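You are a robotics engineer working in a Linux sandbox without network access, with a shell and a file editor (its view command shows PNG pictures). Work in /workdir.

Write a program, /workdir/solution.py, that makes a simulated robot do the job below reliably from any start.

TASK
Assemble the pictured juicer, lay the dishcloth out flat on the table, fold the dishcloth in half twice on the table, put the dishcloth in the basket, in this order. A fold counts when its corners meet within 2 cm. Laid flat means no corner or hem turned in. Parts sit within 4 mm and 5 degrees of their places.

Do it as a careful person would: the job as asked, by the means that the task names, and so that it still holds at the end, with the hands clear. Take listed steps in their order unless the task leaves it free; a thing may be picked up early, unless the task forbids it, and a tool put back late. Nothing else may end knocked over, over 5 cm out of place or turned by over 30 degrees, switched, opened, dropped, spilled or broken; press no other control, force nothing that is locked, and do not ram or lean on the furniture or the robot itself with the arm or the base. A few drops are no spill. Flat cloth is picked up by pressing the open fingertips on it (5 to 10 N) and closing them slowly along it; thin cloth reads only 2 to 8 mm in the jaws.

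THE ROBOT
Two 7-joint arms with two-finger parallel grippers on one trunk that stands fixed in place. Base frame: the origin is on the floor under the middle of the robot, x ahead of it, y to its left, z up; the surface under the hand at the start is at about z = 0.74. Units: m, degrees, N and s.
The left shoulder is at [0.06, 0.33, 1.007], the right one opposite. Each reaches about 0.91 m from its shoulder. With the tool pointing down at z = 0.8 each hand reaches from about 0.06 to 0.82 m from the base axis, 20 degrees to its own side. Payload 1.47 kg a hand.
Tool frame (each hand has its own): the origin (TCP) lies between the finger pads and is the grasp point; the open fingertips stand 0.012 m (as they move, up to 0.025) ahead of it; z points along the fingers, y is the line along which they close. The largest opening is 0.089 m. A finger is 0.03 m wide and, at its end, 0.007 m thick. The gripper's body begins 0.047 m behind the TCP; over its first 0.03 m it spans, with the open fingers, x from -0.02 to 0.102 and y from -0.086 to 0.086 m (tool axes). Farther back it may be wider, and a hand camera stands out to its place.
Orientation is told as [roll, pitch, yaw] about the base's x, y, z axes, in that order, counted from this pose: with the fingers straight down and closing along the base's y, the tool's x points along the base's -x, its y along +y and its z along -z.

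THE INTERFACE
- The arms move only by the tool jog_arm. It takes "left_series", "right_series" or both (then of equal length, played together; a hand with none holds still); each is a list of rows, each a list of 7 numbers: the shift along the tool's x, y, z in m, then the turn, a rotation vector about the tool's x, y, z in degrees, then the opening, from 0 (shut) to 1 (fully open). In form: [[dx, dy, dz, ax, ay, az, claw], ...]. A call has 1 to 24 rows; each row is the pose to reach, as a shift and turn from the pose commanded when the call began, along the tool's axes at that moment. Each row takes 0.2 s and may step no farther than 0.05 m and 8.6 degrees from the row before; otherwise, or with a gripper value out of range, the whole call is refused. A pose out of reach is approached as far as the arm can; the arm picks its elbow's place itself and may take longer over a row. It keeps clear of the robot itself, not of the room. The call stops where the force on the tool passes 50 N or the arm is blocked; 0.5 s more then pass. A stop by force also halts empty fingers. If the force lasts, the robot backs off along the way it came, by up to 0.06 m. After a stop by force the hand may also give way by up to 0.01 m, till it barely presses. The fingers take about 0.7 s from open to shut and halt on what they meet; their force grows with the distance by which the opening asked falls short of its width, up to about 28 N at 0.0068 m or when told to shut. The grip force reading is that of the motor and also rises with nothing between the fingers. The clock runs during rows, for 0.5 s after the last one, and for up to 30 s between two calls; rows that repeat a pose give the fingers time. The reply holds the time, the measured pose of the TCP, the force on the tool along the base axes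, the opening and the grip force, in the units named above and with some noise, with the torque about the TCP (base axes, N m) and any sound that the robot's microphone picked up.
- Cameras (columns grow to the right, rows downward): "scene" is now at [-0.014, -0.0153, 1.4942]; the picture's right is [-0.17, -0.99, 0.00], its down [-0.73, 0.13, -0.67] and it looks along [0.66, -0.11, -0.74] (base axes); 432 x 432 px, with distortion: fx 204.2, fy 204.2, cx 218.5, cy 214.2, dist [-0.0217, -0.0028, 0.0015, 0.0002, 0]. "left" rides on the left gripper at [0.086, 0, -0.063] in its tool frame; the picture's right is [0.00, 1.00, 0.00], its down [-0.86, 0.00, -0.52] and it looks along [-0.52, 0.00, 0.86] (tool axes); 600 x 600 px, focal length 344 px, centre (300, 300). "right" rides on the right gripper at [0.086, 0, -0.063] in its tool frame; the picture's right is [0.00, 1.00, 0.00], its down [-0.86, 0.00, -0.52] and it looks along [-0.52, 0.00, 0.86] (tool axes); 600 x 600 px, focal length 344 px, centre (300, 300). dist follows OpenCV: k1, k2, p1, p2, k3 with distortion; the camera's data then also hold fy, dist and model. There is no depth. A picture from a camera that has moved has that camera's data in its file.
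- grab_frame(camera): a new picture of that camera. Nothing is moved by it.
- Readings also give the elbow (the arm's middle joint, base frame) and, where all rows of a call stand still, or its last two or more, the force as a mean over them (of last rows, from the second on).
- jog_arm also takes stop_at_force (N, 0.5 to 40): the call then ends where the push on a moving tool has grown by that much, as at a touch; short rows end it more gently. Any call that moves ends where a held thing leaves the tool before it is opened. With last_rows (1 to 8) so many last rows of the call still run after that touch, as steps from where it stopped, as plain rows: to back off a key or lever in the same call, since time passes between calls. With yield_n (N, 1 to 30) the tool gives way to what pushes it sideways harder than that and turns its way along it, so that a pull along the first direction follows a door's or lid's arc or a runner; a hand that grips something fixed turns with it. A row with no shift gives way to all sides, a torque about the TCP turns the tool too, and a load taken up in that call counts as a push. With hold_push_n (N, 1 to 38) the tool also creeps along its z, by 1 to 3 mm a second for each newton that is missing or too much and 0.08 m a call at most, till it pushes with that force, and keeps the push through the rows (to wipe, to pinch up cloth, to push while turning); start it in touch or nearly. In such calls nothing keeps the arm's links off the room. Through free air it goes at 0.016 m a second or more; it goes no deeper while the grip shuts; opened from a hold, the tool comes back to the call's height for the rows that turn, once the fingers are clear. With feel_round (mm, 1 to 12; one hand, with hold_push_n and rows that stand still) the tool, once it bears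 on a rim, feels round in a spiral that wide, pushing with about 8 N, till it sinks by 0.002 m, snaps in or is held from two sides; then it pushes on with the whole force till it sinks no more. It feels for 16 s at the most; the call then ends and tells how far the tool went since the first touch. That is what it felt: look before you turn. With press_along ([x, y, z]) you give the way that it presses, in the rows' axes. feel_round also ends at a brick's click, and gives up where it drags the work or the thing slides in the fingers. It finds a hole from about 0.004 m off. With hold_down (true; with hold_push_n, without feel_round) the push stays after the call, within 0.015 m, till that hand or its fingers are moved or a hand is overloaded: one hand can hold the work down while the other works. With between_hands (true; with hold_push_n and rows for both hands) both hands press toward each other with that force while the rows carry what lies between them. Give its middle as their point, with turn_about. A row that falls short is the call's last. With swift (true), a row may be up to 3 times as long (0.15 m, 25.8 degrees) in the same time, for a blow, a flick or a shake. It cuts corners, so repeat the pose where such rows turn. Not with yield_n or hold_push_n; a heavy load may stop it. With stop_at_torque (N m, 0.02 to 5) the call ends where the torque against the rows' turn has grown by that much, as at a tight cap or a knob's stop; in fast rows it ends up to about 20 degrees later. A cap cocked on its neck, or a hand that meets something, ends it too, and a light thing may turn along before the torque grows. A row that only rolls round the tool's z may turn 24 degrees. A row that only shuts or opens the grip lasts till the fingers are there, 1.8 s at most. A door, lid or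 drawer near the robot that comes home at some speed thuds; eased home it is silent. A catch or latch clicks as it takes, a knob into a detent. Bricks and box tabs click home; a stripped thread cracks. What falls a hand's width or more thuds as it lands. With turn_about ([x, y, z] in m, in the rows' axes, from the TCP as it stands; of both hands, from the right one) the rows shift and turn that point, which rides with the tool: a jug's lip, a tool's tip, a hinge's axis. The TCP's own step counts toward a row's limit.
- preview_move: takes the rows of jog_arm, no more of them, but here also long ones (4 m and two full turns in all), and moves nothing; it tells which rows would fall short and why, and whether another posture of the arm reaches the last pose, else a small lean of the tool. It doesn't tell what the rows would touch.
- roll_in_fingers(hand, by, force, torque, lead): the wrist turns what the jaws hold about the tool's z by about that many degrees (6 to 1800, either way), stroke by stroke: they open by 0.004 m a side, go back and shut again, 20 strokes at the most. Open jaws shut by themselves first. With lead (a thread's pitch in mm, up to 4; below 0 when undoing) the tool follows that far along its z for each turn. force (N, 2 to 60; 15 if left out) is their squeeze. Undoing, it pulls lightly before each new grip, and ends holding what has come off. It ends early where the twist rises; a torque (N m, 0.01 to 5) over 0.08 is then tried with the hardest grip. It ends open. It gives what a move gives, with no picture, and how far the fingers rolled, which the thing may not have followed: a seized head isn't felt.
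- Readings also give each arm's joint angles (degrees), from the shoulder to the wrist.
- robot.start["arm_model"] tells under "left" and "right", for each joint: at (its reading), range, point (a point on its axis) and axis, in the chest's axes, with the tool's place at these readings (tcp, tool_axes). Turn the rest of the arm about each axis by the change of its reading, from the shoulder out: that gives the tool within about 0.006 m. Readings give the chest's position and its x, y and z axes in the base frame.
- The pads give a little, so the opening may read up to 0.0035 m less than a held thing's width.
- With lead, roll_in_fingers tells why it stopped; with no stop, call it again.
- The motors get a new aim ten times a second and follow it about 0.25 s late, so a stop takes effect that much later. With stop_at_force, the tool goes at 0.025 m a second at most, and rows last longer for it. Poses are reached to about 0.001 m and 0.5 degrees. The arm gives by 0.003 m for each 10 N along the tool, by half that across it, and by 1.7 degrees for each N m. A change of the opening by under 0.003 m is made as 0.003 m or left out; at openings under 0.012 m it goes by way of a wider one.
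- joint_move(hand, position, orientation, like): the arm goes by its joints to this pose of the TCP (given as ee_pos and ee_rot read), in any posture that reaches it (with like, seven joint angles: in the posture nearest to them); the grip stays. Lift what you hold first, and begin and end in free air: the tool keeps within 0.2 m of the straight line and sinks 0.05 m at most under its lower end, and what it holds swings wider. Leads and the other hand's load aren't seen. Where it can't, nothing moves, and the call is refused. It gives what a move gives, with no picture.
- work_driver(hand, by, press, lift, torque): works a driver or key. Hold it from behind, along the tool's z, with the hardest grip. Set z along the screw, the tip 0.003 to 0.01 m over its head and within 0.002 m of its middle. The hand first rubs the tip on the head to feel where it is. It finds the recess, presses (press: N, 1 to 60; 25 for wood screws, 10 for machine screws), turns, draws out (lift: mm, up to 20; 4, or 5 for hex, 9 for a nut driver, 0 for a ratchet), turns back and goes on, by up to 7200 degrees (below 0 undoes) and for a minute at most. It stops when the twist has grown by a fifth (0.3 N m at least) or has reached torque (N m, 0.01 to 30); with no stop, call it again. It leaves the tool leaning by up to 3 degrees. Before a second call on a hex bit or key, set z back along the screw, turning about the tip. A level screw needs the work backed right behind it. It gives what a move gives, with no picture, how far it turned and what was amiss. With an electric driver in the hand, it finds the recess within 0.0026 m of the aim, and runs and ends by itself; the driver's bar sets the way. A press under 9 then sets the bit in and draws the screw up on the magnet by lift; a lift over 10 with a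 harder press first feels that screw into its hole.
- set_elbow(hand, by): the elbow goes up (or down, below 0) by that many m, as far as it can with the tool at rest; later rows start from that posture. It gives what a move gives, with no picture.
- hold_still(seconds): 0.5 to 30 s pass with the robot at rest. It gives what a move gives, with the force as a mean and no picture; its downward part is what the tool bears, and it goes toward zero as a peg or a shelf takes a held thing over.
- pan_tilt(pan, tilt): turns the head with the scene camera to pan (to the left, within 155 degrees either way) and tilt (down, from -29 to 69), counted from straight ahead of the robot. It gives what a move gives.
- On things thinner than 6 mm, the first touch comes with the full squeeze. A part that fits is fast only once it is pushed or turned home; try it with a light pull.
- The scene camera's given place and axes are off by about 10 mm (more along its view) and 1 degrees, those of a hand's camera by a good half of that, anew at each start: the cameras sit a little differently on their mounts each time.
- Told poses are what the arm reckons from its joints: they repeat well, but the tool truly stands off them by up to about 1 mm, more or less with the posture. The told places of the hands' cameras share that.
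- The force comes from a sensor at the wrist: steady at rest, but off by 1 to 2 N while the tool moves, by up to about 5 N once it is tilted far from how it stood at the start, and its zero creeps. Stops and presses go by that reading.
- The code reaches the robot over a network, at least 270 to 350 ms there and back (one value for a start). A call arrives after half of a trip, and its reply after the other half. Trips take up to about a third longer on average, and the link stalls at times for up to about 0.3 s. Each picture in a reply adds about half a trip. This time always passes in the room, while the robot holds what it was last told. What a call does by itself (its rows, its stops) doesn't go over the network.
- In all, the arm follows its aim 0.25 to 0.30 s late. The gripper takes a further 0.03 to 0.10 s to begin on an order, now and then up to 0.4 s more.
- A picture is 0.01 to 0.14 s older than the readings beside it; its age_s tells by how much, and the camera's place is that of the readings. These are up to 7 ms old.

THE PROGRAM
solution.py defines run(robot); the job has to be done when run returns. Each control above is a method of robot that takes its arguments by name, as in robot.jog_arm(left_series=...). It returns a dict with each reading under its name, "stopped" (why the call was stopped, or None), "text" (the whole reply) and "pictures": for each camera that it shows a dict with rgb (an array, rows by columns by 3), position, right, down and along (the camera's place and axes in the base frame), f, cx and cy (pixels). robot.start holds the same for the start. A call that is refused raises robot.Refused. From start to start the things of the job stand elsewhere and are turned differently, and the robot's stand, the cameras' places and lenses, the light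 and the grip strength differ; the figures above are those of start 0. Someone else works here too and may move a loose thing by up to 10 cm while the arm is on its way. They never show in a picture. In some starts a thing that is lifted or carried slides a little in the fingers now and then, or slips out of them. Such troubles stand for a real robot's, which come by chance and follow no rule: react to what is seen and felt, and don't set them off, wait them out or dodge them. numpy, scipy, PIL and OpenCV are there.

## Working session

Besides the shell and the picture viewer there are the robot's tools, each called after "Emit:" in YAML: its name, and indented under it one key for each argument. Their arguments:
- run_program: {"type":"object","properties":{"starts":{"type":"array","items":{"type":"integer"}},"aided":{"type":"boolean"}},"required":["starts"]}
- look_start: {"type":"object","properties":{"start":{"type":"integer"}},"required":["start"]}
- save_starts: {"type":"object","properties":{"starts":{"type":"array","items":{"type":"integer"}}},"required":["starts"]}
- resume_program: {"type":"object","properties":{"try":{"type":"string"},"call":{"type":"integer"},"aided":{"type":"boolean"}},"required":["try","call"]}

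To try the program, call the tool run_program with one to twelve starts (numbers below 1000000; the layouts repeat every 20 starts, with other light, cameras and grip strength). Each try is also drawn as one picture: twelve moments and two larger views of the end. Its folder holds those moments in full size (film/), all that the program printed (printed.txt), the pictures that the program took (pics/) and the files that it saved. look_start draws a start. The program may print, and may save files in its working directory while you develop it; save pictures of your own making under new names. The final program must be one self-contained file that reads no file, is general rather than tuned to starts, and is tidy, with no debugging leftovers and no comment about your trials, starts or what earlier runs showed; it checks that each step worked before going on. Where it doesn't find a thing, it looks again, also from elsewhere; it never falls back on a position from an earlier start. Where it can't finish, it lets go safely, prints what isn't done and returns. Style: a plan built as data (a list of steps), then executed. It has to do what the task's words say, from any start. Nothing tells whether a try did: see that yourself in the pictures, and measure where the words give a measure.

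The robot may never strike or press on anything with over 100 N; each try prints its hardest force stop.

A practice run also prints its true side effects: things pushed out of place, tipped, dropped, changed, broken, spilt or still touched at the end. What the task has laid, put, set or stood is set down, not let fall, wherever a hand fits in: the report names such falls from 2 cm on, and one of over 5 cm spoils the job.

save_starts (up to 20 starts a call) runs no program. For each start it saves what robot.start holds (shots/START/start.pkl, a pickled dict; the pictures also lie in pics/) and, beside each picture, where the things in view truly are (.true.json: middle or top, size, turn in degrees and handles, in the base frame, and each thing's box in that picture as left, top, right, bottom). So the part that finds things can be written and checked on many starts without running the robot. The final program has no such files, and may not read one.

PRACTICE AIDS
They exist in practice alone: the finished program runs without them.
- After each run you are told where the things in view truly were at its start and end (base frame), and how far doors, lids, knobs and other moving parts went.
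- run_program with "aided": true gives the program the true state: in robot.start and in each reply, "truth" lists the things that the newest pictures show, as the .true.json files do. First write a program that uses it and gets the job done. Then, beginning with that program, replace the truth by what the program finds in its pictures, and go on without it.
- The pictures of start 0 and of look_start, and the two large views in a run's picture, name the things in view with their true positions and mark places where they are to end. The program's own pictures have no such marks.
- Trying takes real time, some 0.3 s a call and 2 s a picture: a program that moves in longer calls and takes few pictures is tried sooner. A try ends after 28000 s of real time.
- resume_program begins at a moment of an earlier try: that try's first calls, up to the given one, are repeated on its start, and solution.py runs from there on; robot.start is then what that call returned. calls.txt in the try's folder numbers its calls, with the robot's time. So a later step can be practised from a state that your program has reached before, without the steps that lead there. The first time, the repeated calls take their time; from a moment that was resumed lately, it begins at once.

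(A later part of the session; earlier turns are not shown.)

View /workdir/v/m.png

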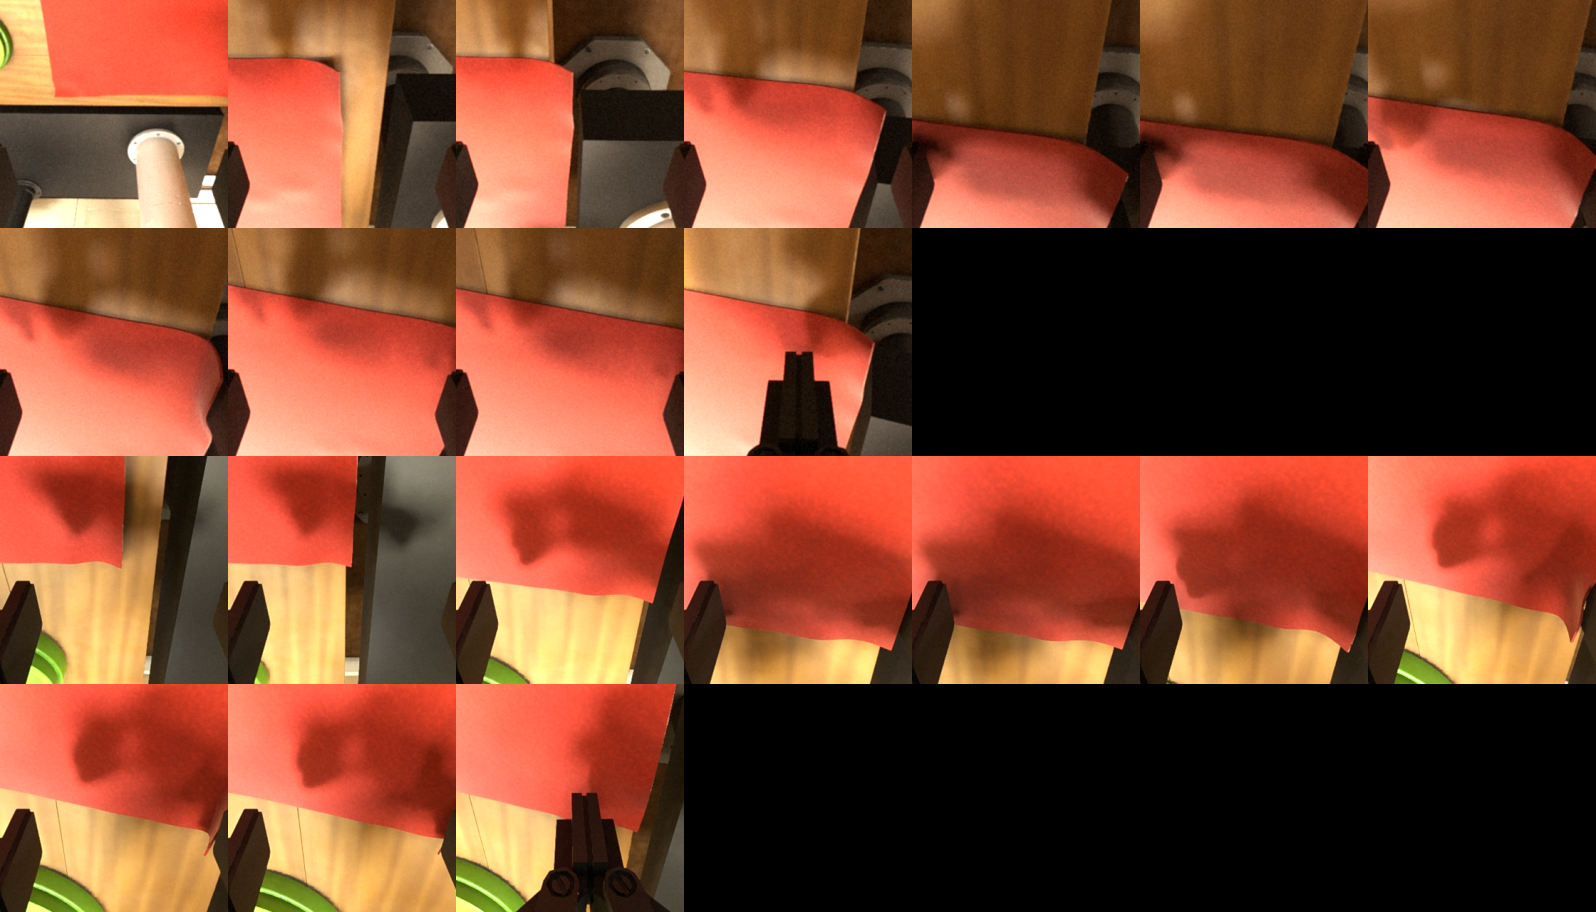

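```bash
cd /workdir; wc -l src/*.py; cat src/a_base.py
```

```text
  509 src/a_base.py
  166 src/b_parts.py
  315 src/c_juicer.py
  187 src/d_outline.py
  465 src/e_cloth.py
   56 src/f_plan.py
 1698 total
"""Assemble the juicer, spread the dishcloth, fold it twice and lay it in the basket.

Lengths are in metres and angles in degrees, in the base frame.  A tool pose is the
vector [x, y, z, lean_x, lean_y, yaw]: the fingers point down, turned by yaw, and then
lean toward the level direction (lean_x, lean_y) by that vector's length.
"""
import itertools
import math
from dataclasses import dataclass, replace
from functools import cached_property, partial
from typing import Callable

import cv2
import numpy as np
from scipy.ndimage import gaussian_filter1d
from scipy.optimize import least_squares, minimize
from scipy.spatial.transform import Rotation

TABLE = 0.74
HIGH = 1.12
FULL_OPENING = 0.0888
FINGER_WIDTH = 0.03
HANDS = ("left", "right")
UP = np.array([0.0, 0.0, 1.0])
FINGERS_DOWN = np.diag([-1.0, 1.0, -1.0])
CAMERA_PLACE = np.array([0.086, 0.0, -0.063])
CAMERA_PITCH = 31.1
CAMERA_AXES = np.array([[0, -0.856, -0.517], [1, 0, 0], [0, -0.517, 0.856]])
WRIST_REACH = (0.16, 0.637)
EXTRA_LEANS = sorted(range(-45, 64, 3), key=abs)


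class Trouble(Exception):
    """A step has not worked."""


# ---------------------------------------------------------------- geometry

def length(vector):
    return float(np.linalg.norm(vector))


def unit(vector):
    return np.asarray(vector, float) / (length(vector) + 1e-12)


def toward(angle):
    return np.array([math.cos(math.radians(angle)), math.sin(math.radians(angle))])


def bearing(vector):
    return math.degrees(math.atan2(vector[1], vector[0]))


def across(vector):
    """A level vector turned to the left by a right angle."""
    return np.array([-vector[1], vector[0]])


def wrap(angle, span=360.0):
    return (angle + span / 2) % span - span / 2


def turn(vector):
    return Rotation.from_rotvec(np.radians(vector)).as_matrix()


def pose(xy, z, yaw, lean=(0.0, 0.0)):
    return np.array([xy[0], xy[1], z, lean[0], lean[1], yaw], float)


def shifted(start, xy=(0.0, 0.0), z=0.0):
    return start + pose(xy, z, 0.0)


def at_height(start, z):
    return shifted(start, z=z - start[2])


def axes_of(tool):
    """The tool's x, y and z as columns."""
    return turn([tool[4], -tool[3], 0.0]) @ turn(UP * tool[5]) @ FINGERS_DOWN


def pose_of(position, axes):
    lean = unit(axes[:2, 2]) * math.degrees(math.acos(np.clip(-axes[2, 2], -1, 1)))
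    upright = turn([-lean[1], lean[0], 0.0]) @ axes
    return pose(position, position[2], bearing(-upright[:, 0]), lean)


def tip_ahead(opening):
    """How far the fingertips stand ahead of the tool's origin."""
    return float(np.interp(opening, [0, 0.036, 0.058, 0.075, FULL_OPENING],
                           [0.0257, 0.025, 0.0215, 0.017, 0.012]))


def finger_points(opening):
    """Points on the outside of each finger, in the tool's axes."""
    return np.array([[(x * FINGER_WIDTH / 2, side * (opening / 2 + thick), tip_ahead(opening) - back)
                      for x in (-1, 0, 1)
                      for back, thick in ((0, 0), (0, 0.007), (0.02, 0.012), (0.04, 0.024), (0.059, 0.042),
                                          (0.059, 0))] for side in (-1, 1)])


def tips_at(xy, z, yaw, lean=(0.0, 0.0), opening=0.0):
    """The tool pose that puts the middle between the fingertips at this place."""
    tool = pose(xy, z, yaw, lean)
    tool[:3] -= tip_ahead(opening) * axes_of(tool)[:, 2]
    return tool


def viewpoint(target, distance, yaw, slant=0.0):
    """The tool pose whose camera looks at a point, this far slanted from the vertical."""
    tool = pose(target, target[2], yaw, toward(yaw) * (slant - CAMERA_PITCH))
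    tool[:3] -= axes_of(tool) @ (CAMERA_PLACE + distance * CAMERA_AXES[:, 2])
    return tool


# ---------------------------------------------------------------- pictures

def ramp(value, low, high):
    return np.clip((value - low) / (high - low), 0, 1)


class View:
    """A picture, with its camera's place corrected by the fitted mount."""

    def __init__(self, picture, mount=np.zeros(6), cast=(0.0, 0.0), opening=FULL_OPENING):
        told = np.column_stack([picture["right"], picture["down"], picture["along"]])
        self.place = picture["position"] + told @ mount[:3]
        self.axes = told @ turn(mount[3:])
        self.focal = np.array([picture["f"], picture.get("fy", picture["f"])])
        self.centre = np.array([picture["cx"], picture["cy"]]) - 0.5
        self.rgb = np.ascontiguousarray(picture["rgb"])
        self.cast = cast
        self.fingers = picture["position"] + (finger_points(opening) - CAMERA_PLACE) @ CAMERA_AXES @ told.T
        if picture.get("dist") is not None:
            lens = np.diag([*self.focal, 1.0])
            lens[:2, 2] = self.centre
            self.rgb = cv2.undistort(self.rgb, lens, np.array(picture["dist"], float))

    def pixels(self, points):
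        seen = (points - self.place) @ self.axes
        return seen[..., :2] / np.maximum(seen[..., 2:], 1e-3) * self.focal + self.centre

    def rays(self, pixels):
        flat = (np.asarray(pixels, float) - self.centre) / self.focal
        return np.concatenate([flat, np.ones_like(flat[..., :1])], -1) @ self.axes.T

    def sample(self, image, points):
        """The values of an image of this view where the points appear, zero outside."""
        pixels = self.pixels(points).astype(np.float32)
        values = cv2.remap(image, pixels.reshape(-1, *pixels.shape[-2:]), None, cv2.INTER_LINEAR)
        return values.reshape(pixels.shape[:-1] + image.shape[2:])

    @cached_property
    def light(self):
        return np.log(cv2.GaussianBlur(self.rgb.astype(np.float32), (0, 0), 0.8) + 6)

    @cached_property
    def edges(self):
        return edge_field(self.light, 0.04)

    @cached_property
    def unhidden(self):
        """One where the room shows, zero on the fingers and the gripper's body."""
        hidden = np.zeros(self.rgb.shape[:2], np.float32)
        hidden[-50:] = 1
        for finger in self.pixels(self.fingers).astype(np.int32):
            cv2.fillConvexPoly(hidden, cv2.convexHull(finger), 1)
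        return 1 - cv2.dilate(hidden, np.ones((25, 25)))

    @cached_property
    def tint(self):
        """Red over green and green over blue, as logarithms, without the colour cast."""
        red, green, blue = cv2.split(self.light)
        return red - green - self.cast[0], green - blue - self.cast[1]

    @cached_property
    def colours(self):
        """For each colour, how surely each pixel has it."""
        warm, gold = self.tint
        lit = ramp(self.light.max(2), 3.3, 3.7)
        ranges = {
            "green": ramp(warm, 0.05, -0.08) * ramp(gold, 0.2, 0.35),
            "yellow": ramp(warm, 0.0, 0.08) * ramp(gold - 1.43 * warm, 0.25, 0.5),
            "orange": ramp(warm, 0.5, 0.62) * ramp(gold - 0.5 * warm, -0.1, 0.05),
            "red": ramp(warm - gold, 0.1, 0.34),
            "wicker": ramp(gold - warm, 0.2, 0.36) * ramp(warm, 0.12, 0.22),
            "pale": ramp(np.hypot(warm - 0.08, gold - 0.14), 0.3, 0.2),
            "wood": ramp(np.hypot(warm - 0.4, gold - 0.57), 0.3, 0.2),
        }
        return {name: (share * lit).astype(np.float32) for name, share in ranges.items()}


def edge_field(light, faint):
    """Cosine and sine of twice the edges' normal angle, weighted by their distinctness."""
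    gx = cv2.Sobel(light, cv2.CV_32F, 1, 0, scale=0.125)
    gy = cv2.Sobel(light, cv2.CV_32F, 0, 1, scale=0.125)
    xx, yy, xy = (gx * gx).sum(2), (gy * gy).sum(2), (gx * gy).sum(2)
    size = np.sqrt(xx + yy) + 1e-6
    return np.dstack([xx - yy, 2 * xy]) / (size * (size + faint))[..., None]


def colour_cast(pictures):
    """How far the camera shifts the tint of the wooden top."""
    tints = np.concatenate([np.dstack(View(picture).tint)[:360:4, ::4].reshape(-1, 2) for picture in pictures])
    wood = tints[(tints[:, 0] > 0.18) & (tints[:, 0] < 0.6) & (tints[:, 1] > 0.32)]
    return tuple(float(shift) for shift in np.median(wood, 0) - (0.42, 0.6))


def fit_mount(pictures):
    """The shift and turn of a hand's camera that make the rays of common features meet."""
    views = [View(picture) for picture in pictures]
    sift, features = cv2.SIFT_create(nfeatures=1500, contrastThreshold=0.02), []
    for view in views:
        grey = cv2.cvtColor(view.rgb, cv2.COLOR_RGB2GRAY)
        lit = cv2.erode((cv2.blur(grey, (5, 5)) > 30).astype(np.uint8), np.ones((9, 9), np.uint8))
        keys, marks = sift.detectAndCompute(grey, lit)
        if len(keys) > 10:
            rays = view.rays(np.array([key.pt for key in keys]) - 0.25) @ view.axes
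            features.append((view, rays, np.sqrt(marks / marks.sum(1, keepdims=True))))
    pairs = [((a[0].place, b[0].place), (a[0].axes, b[0].axes), (a[1][m.queryIdx], b[1][m.trainIdx]))
             for a, b in itertools.combinations(features, 2)
             for m, second in cv2.BFMatcher().knnMatch(a[2], b[2], k=2)
             if m.distance < 0.8 * second.distance]
    if len(pairs) < 60:
        raise Trouble("the camera shows too little to be calibrated")
    places, axes, rays = (np.array(column) for column in zip(*pairs))

    def meet(mount):
        origin = places + axes @ mount[:3]
        way = np.einsum("npab,npb->npa", axes @ turn(mount[3:]), rays)
        base, normal = origin[:, 1] - origin[:, 0], np.cross(way[:, 0], way[:, 1])
        size = np.linalg.norm(normal, axis=1) + 1e-9
        depth = (np.cross(base, way[:, 1]) * normal).sum(1) / size ** 2
        return (base * normal).sum(1) / size, origin[:, 0, 2] + depth * way[:, 0, 2], size

    mount, spread = np.zeros(6), np.array([0.005] * 3 + [0.6] * 3)
    for gate in (0.025, 0.008, 0.003, 0.0015):
        miss, height, size = meet(mount)
        good = (abs(miss) < gate) & (height > TABLE - 0.04) & (height < TABLE + 0.3) & (size > 0.05)
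        mount = least_squares(lambda m: np.r_[meet(m)[0][good], 0.0005 * m / spread], mount,
                              loss="soft_l1", f_scale=gate / 4, x_scale=spread).x
    return mount


class Map:
    """A level grid of points; rows run along x and columns along y."""

    def __init__(self, centre, half, step):
        self.step = step
        self.origin = np.asarray(centre[:2], float) - half
        counts = np.ceil(2 * np.broadcast_to(half, 2) / step).astype(int) + 1
        self.xy = self.origin + step * np.moveaxis(np.indices(counts), 0, -1)

    def of(self, view, image, z):
        return view.sample(image, np.dstack([self.xy, np.full(self.xy.shape[:2], z)]))

    def peak(self, image):
        return self.xy[np.unravel_index(np.argmax(image), image.shape)]


# ---------------------------------------------------------------- the robot

class Arm:
    """The kinematics of one arm."""

    def __init__(self, start, hand):
        model = start["arm_model"][hand]
        chest, origin = np.array(start["chest axes"]).T, np.array(start["chest position"])
        self.sign = 1 if hand == "left" else -1
        self.angles = np.array(model["at"], float)
        self.low, self.high = np.array(model["range"], float).T
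        self.points = np.array(model["point"]) @ chest.T + origin
        self.hinges = np.array([unit(chest @ axis) for axis in model["axis"]])
        self.tcp = chest @ model["tcp"] + origin
        self.axes = Rotation.from_matrix(chest @ np.array(model["tool_axes"]).T).as_matrix()
        wrist = (self.tcp - self.points[5]) @ self.axes
        self.wrist_back, self.wrist_aside = wrist[2], length(wrist[:2])

    def heading(self, xy):
        return bearing(np.asarray(xy[:2]) - self.points[0, :2])

    def roll(self, tool):
        """How far the wrist is rolled from the middle of its range."""
        return wrap(tool[5] - self.heading(tool) - 180)

    def strain(self, tool):
        """By how much the wrist would be too far from the shoulder, or too near to it."""
        hand = (tool[:3] - self.points[0]) @ axes_of(tool)
        span = math.hypot(hand[2] - self.wrist_back, length(hand[:2]) - self.wrist_aside)
        return max(span - WRIST_REACH[1], WRIST_REACH[0] - span, 0.0)

    def leaning(self, xy, z, yaw, lean=(0.0, 0.0), opening=0.0):
        """The pose with the fingertips at a place, leaning as much more as the reach needs."""
        outward = toward(self.heading(xy))
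        tools = [tips_at(xy, z, yaw, lean + extra * outward, opening) for extra in EXTRA_LEANS]
        return min(tools, key=self.strain)

    def nearest(self, tool):
        """The pose itself, or the nearest one toward the shoulder that does not stretch the arm."""
        inward = -0.01 * toward(self.heading(tool))
        return min((shifted(tool, count * inward) for count in range(20)), key=self.strain)

    def arc(self, start, end):
        """Poses that lead round the shoulder from one pose to another."""
        shoulder, ends = self.points[0, :2], []
        for tool in (start, end):
            ends.append([length(tool[:2] - shoulder), self.heading(tool), *tool[2:5], self.roll(tool)])
        count = 1 + int(abs(ends[1][1] - ends[0][1]) / 25)
        return [pose(shoulder + radius * toward(heading), z, heading + 180 + roll, lean)
                for radius, heading, z, *lean, roll in np.linspace(*ends, count + 1)[1:]]

    def solve(self, tool, margin=2.0, elbow_out=0.0):
        """Joint angles for a pose with the elbow up and this far outward, or None if out of reach."""
        angles = np.array([-self.sign * self.heading(tool), 10, 0, 110, 0, 60,
                           np.clip(self.sign * self.roll(tool), -165, 165)], float)
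        angles += elbow_out * np.array([-300, 200, 350, 0, -200, 0, 0])
        wanted, outward = axes_of(tool), np.r_[toward(self.heading(tool) + 90 * self.sign), 0]
        for count in range(70):
            axes, shift, points, hinges = np.eye(3), np.zeros(3), [], []
            for point, hinge, step in zip(self.points, self.hinges,
                                          turn(self.hinges * (angles - self.angles)[:, None])):
                points.append(axes @ point + shift)
                hinges.append(axes @ hinge)
                axes = axes @ step
                shift = points[-1] - axes @ point
            tcp = axes @ self.tcp + shift
            twist = Rotation.from_matrix(wanted @ (axes @ self.axes).T).as_rotvec()
            miss = np.r_[tool[:3] - tcp, 0.3 * twist]
            if count > 12 and length(miss) < 5e-4:
                return angles
            jacobian = np.vstack([np.cross(hinges, tcp - np.array(points)).T, 0.3 * np.array(hinges).T])
            inverse = jacobian.T @ np.linalg.inv(jacobian @ jacobian.T + 4e-4 * np.eye(6))
            change = np.degrees(inverse @ miss)
            if count < 40:
                wish = -angles * [0, 0, 0.3, 0, 0.1, 0, 0]
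                if elbow_out:
                    sway = np.cross(hinges[:3], points[3] - np.array(points[:3])) @ outward
                    wish = np.r_[1500 * sway * (elbow_out - outward @ (points[3] - points[0])), np.zeros(4)]
                change += (np.eye(7) - inverse @ jacobian) @ wish
            change *= min(1, 17 / (abs(change).max() + 1e-9))
            angles = np.clip(angles + change, self.low + margin, self.high - margin)
        return None


class Body:
    """The robot, moved by poses in the base frame."""

    def __init__(self, robot):
        self.robot, self.reading = robot, robot.start
        self.arms = {hand: Arm(robot.start, hand) for hand in HANDS}
        self.opening = {hand: self.width(hand) for hand in HANDS}
        self.aim = {hand: self.tool(hand) for hand in HANDS}
        self.cameras = {}

    def tool(self, hand):
        """The measured pose, with its yaw counted along the wrist's range."""
        arm = self.arms[hand]
        axes = Rotation.from_euler("xyz", self.reading[hand + "_ee_rot"], degrees=True).as_matrix()
        tool = pose_of(np.array(self.reading[hand + "_ee_pos"], float), axes @ FINGERS_DOWN)
        rough = arm.heading(tool) + 180 + arm.sign * self.reading[hand + "_joint angles"][6]
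        tool[5] = rough + wrap(tool[5] - rough)
        return tool

    def width(self, hand):
        return self.reading[hand + "_grip_width"]

    def force(self, hand):
        return np.array(self.reading.get(hand + "_mean force", self.reading[hand + "_wrist_force"]))

    def heard_click(self):
        return any(sound in str(self.reading.get("heard")) for sound in ("snap", "click"))

    def reaches(self, hand, *tools):
        arm = self.arms[hand]
        return all(abs(arm.roll(tool)) < 165 and arm.solve(tool, 4.0) is not None for tool in tools)

    def rows(self, ways, step):
        """Cut the ways into rows that the hands play together."""
        rows = {hand: [np.r_[self.aim[hand], self.opening[hand]]] for hand in ways}
        for goals in zip(*ways.values()):
            spans = {}
            for hand, goal in zip(ways, goals):
                arm, last = self.arms[hand], rows[hand][-1]
                span = np.r_[goal, last[6]][:7] - last
                span[5] = wrap(span[5])
                if abs(span[5]) > 20:
                    span[5] = arm.heading(goal) + 180 + arm.roll(goal) - last[5]
                spans[hand] = span
            count = max(math.ceil(max(length(span[:3]) / step, (length(span[3:5]) + abs(span[5])) / 8.4, 1))
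                        for span in spans.values())
            for hand, span in spans.items():
                rows[hand] += list(np.linspace(rows[hand][-1], rows[hand][-1] + span, count + 1)[1:])
        return {hand: series[1:] for hand, series in rows.items()}

    def follow(self, ways, step=0.04, wait=0, **options):
        """Lead the hands through equally many poses each; tell whether they were stopped.

        A seventh number in a pose is the opening to reach with it.
        """
        rows = {hand: series + series[-1:] * wait for hand, series in self.rows(ways, step).items()}
        for first in range(0, max(map(len, rows.values())), 24):
            series = {}
            for hand in ways:
                base, axes = self.aim[hand], axes_of(self.aim[hand])
                series[hand + "_series"] = [
                    [*((row[:3] - base[:3]) @ axes).tolist(),
                     *Rotation.from_matrix(axes.T @ axes_of(row)).as_rotvec(degrees=True).tolist(),
                     float(np.clip(row[6] / FULL_OPENING, 0, 1))] for row in rows[hand][first:first + 24]]
            self.reading = self.robot.jog_arm(**series, **options)
            for hand in ways:
                self.note_end(hand, rows[hand][first:first + 24], options)
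            if self.halted():
                break
        return self.halted()

    def halted(self):
        return bool(self.reading["stopped"]) or "out of reach" in self.reading["text"]

    def note_end(self, hand, rows, options=()):
        """Keep track of the commanded pose, which the next call's rows count from."""
        tool, end = self.tool(hand), rows[-1].copy()
        if self.halted():
            way = np.array([np.r_[self.aim[hand], self.opening[hand]], *rows])
            way = np.linspace(way[:-1], way[1:], 50, axis=1).reshape(-1, 7)[::-1]
            end = way[np.argmin(np.linalg.norm((way[:, :6] - tool) * [1, 1, 1, 0.001, 0.001, 0.001], axis=1))]
        unloaded = tool[:3] - 0.0003 * self.force(hand) * (length(self.force(hand)) > 3)
        if "feel_round" in options:
            end[:3] = unloaded
        elif "hold_push_n" in options:
            along = axes_of(end)[:, 2]
            end[:3] += along * (along @ (unloaded - end[:3]))
        if length(end[:3] - unloaded) > 0.004 or length(end[3:6] - tool[3:]) > 3:
            end[:6] = np.r_[unloaded, tool[3:]]
        self.aim[hand], self.opening[hand] = end[:6], end[6]

    def move(self, hand, *goals, **options):
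        return self.follow({hand: goals}, **options)

    def settle(self, hand, goal):
        """Go to a pose in free air and take up what is left of the miss."""
        self.move(hand, goal, wait=1)
        for _ in range(2):
            miss = self.tool(hand)[:3] - goal[:3]
            if length(miss) < 0.0009:
                break
            self.aim[hand][:3] += 0.7 * miss
            self.move(hand, goal, wait=1)

    def grip(self, hand, opening, rows=1):
        openings = np.linspace(self.opening[hand], opening, rows + 1)[1:]
        self.move(hand, *(np.r_[self.aim[hand], each] for each in openings), wait=2)

    def rise(self, hand, z=HIGH):
        tool = self.aim[hand]
        if tool[2] < z - 0.01:
            self.move(hand, at_height(tool, min(z, tool[2] + 0.05)), self.arms[hand].nearest(at_height(tool, z)))

    def swing(self, hand, goal, elbow_out=0.0):
        """Go by the joints, high above the table, into the posture with the elbow up."""
        self.rise(hand, min(HIGH, goal[2]))
        angles = self.arms[hand].solve(goal, elbow_out=elbow_out)
        if angles is None:
            raise Trouble(f"the {hand} hand cannot reach a pose")
        told = Rotation.from_matrix(axes_of(goal) @ FINGERS_DOWN).as_euler("xyz", degrees=True)
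        try:
            self.reading = self.robot.joint_move(hand=hand, position=goal[:3].tolist(),
                                                 orientation=told.tolist(), like=angles.tolist())
        except self.robot.Refused:
            self.move(hand, goal)
        else:
            self.aim[hand] = self.tool(hand)
            self.note_end(hand, [np.r_[goal[:5], self.aim[hand][5] + wrap(goal[5] - self.aim[hand][5]),
                                       self.opening[hand]]])

    def travel(self, hand, goal, level, opening=None):
        """Take a hand to a pose by way of a height that clears what is in between."""
        arm = self.arms[hand]
        start, end = (arm.nearest(at_height(tool, max(level, tool[2]))) for tool in (self.aim[hand], goal))
        way = [start, start] if self.aim[hand][2] < level - 0.005 else []
        way += arm.arc(start, end)
        way[-1] = np.r_[end, self.opening[hand] if opening is None else opening]
        if self.move(hand, *way, goal):
            self.swing(hand, arm.nearest(at_height(goal, max(goal[2], level + 0.08))))
            if self.move(hand, np.r_[goal, way[-1][6]]):
                raise Trouble(f"the {hand} hand is held up on its way")

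    def park(self, hand):
        self.swing(hand, pose((0.3, 0.55 * self.arms[hand].sign), HIGH, 180))

    def picture(self, camera):
        return self.robot.grab_frame(camera=camera)["pictures"][camera]

    def look(self, hand):
        return View(self.picture(hand), *self.cameras[hand], self.width(hand))

    def survey(self, hand, viewpoints):
        """Pictures from several poses; the first survey also calibrates the camera."""
        pictures = []
        for tool in viewpoints:
            self.swing(hand, tool)
            if self.opening[hand] < FULL_OPENING - 0.004:
                self.grip(hand, FULL_OPENING)
            pictures.append(self.picture(hand))
        if hand not in self.cameras:
            self.cameras[hand] = fit_mount(pictures), colour_cast(pictures)
        return [View(picture, *self.cameras[hand]) for picture in pictures]
```

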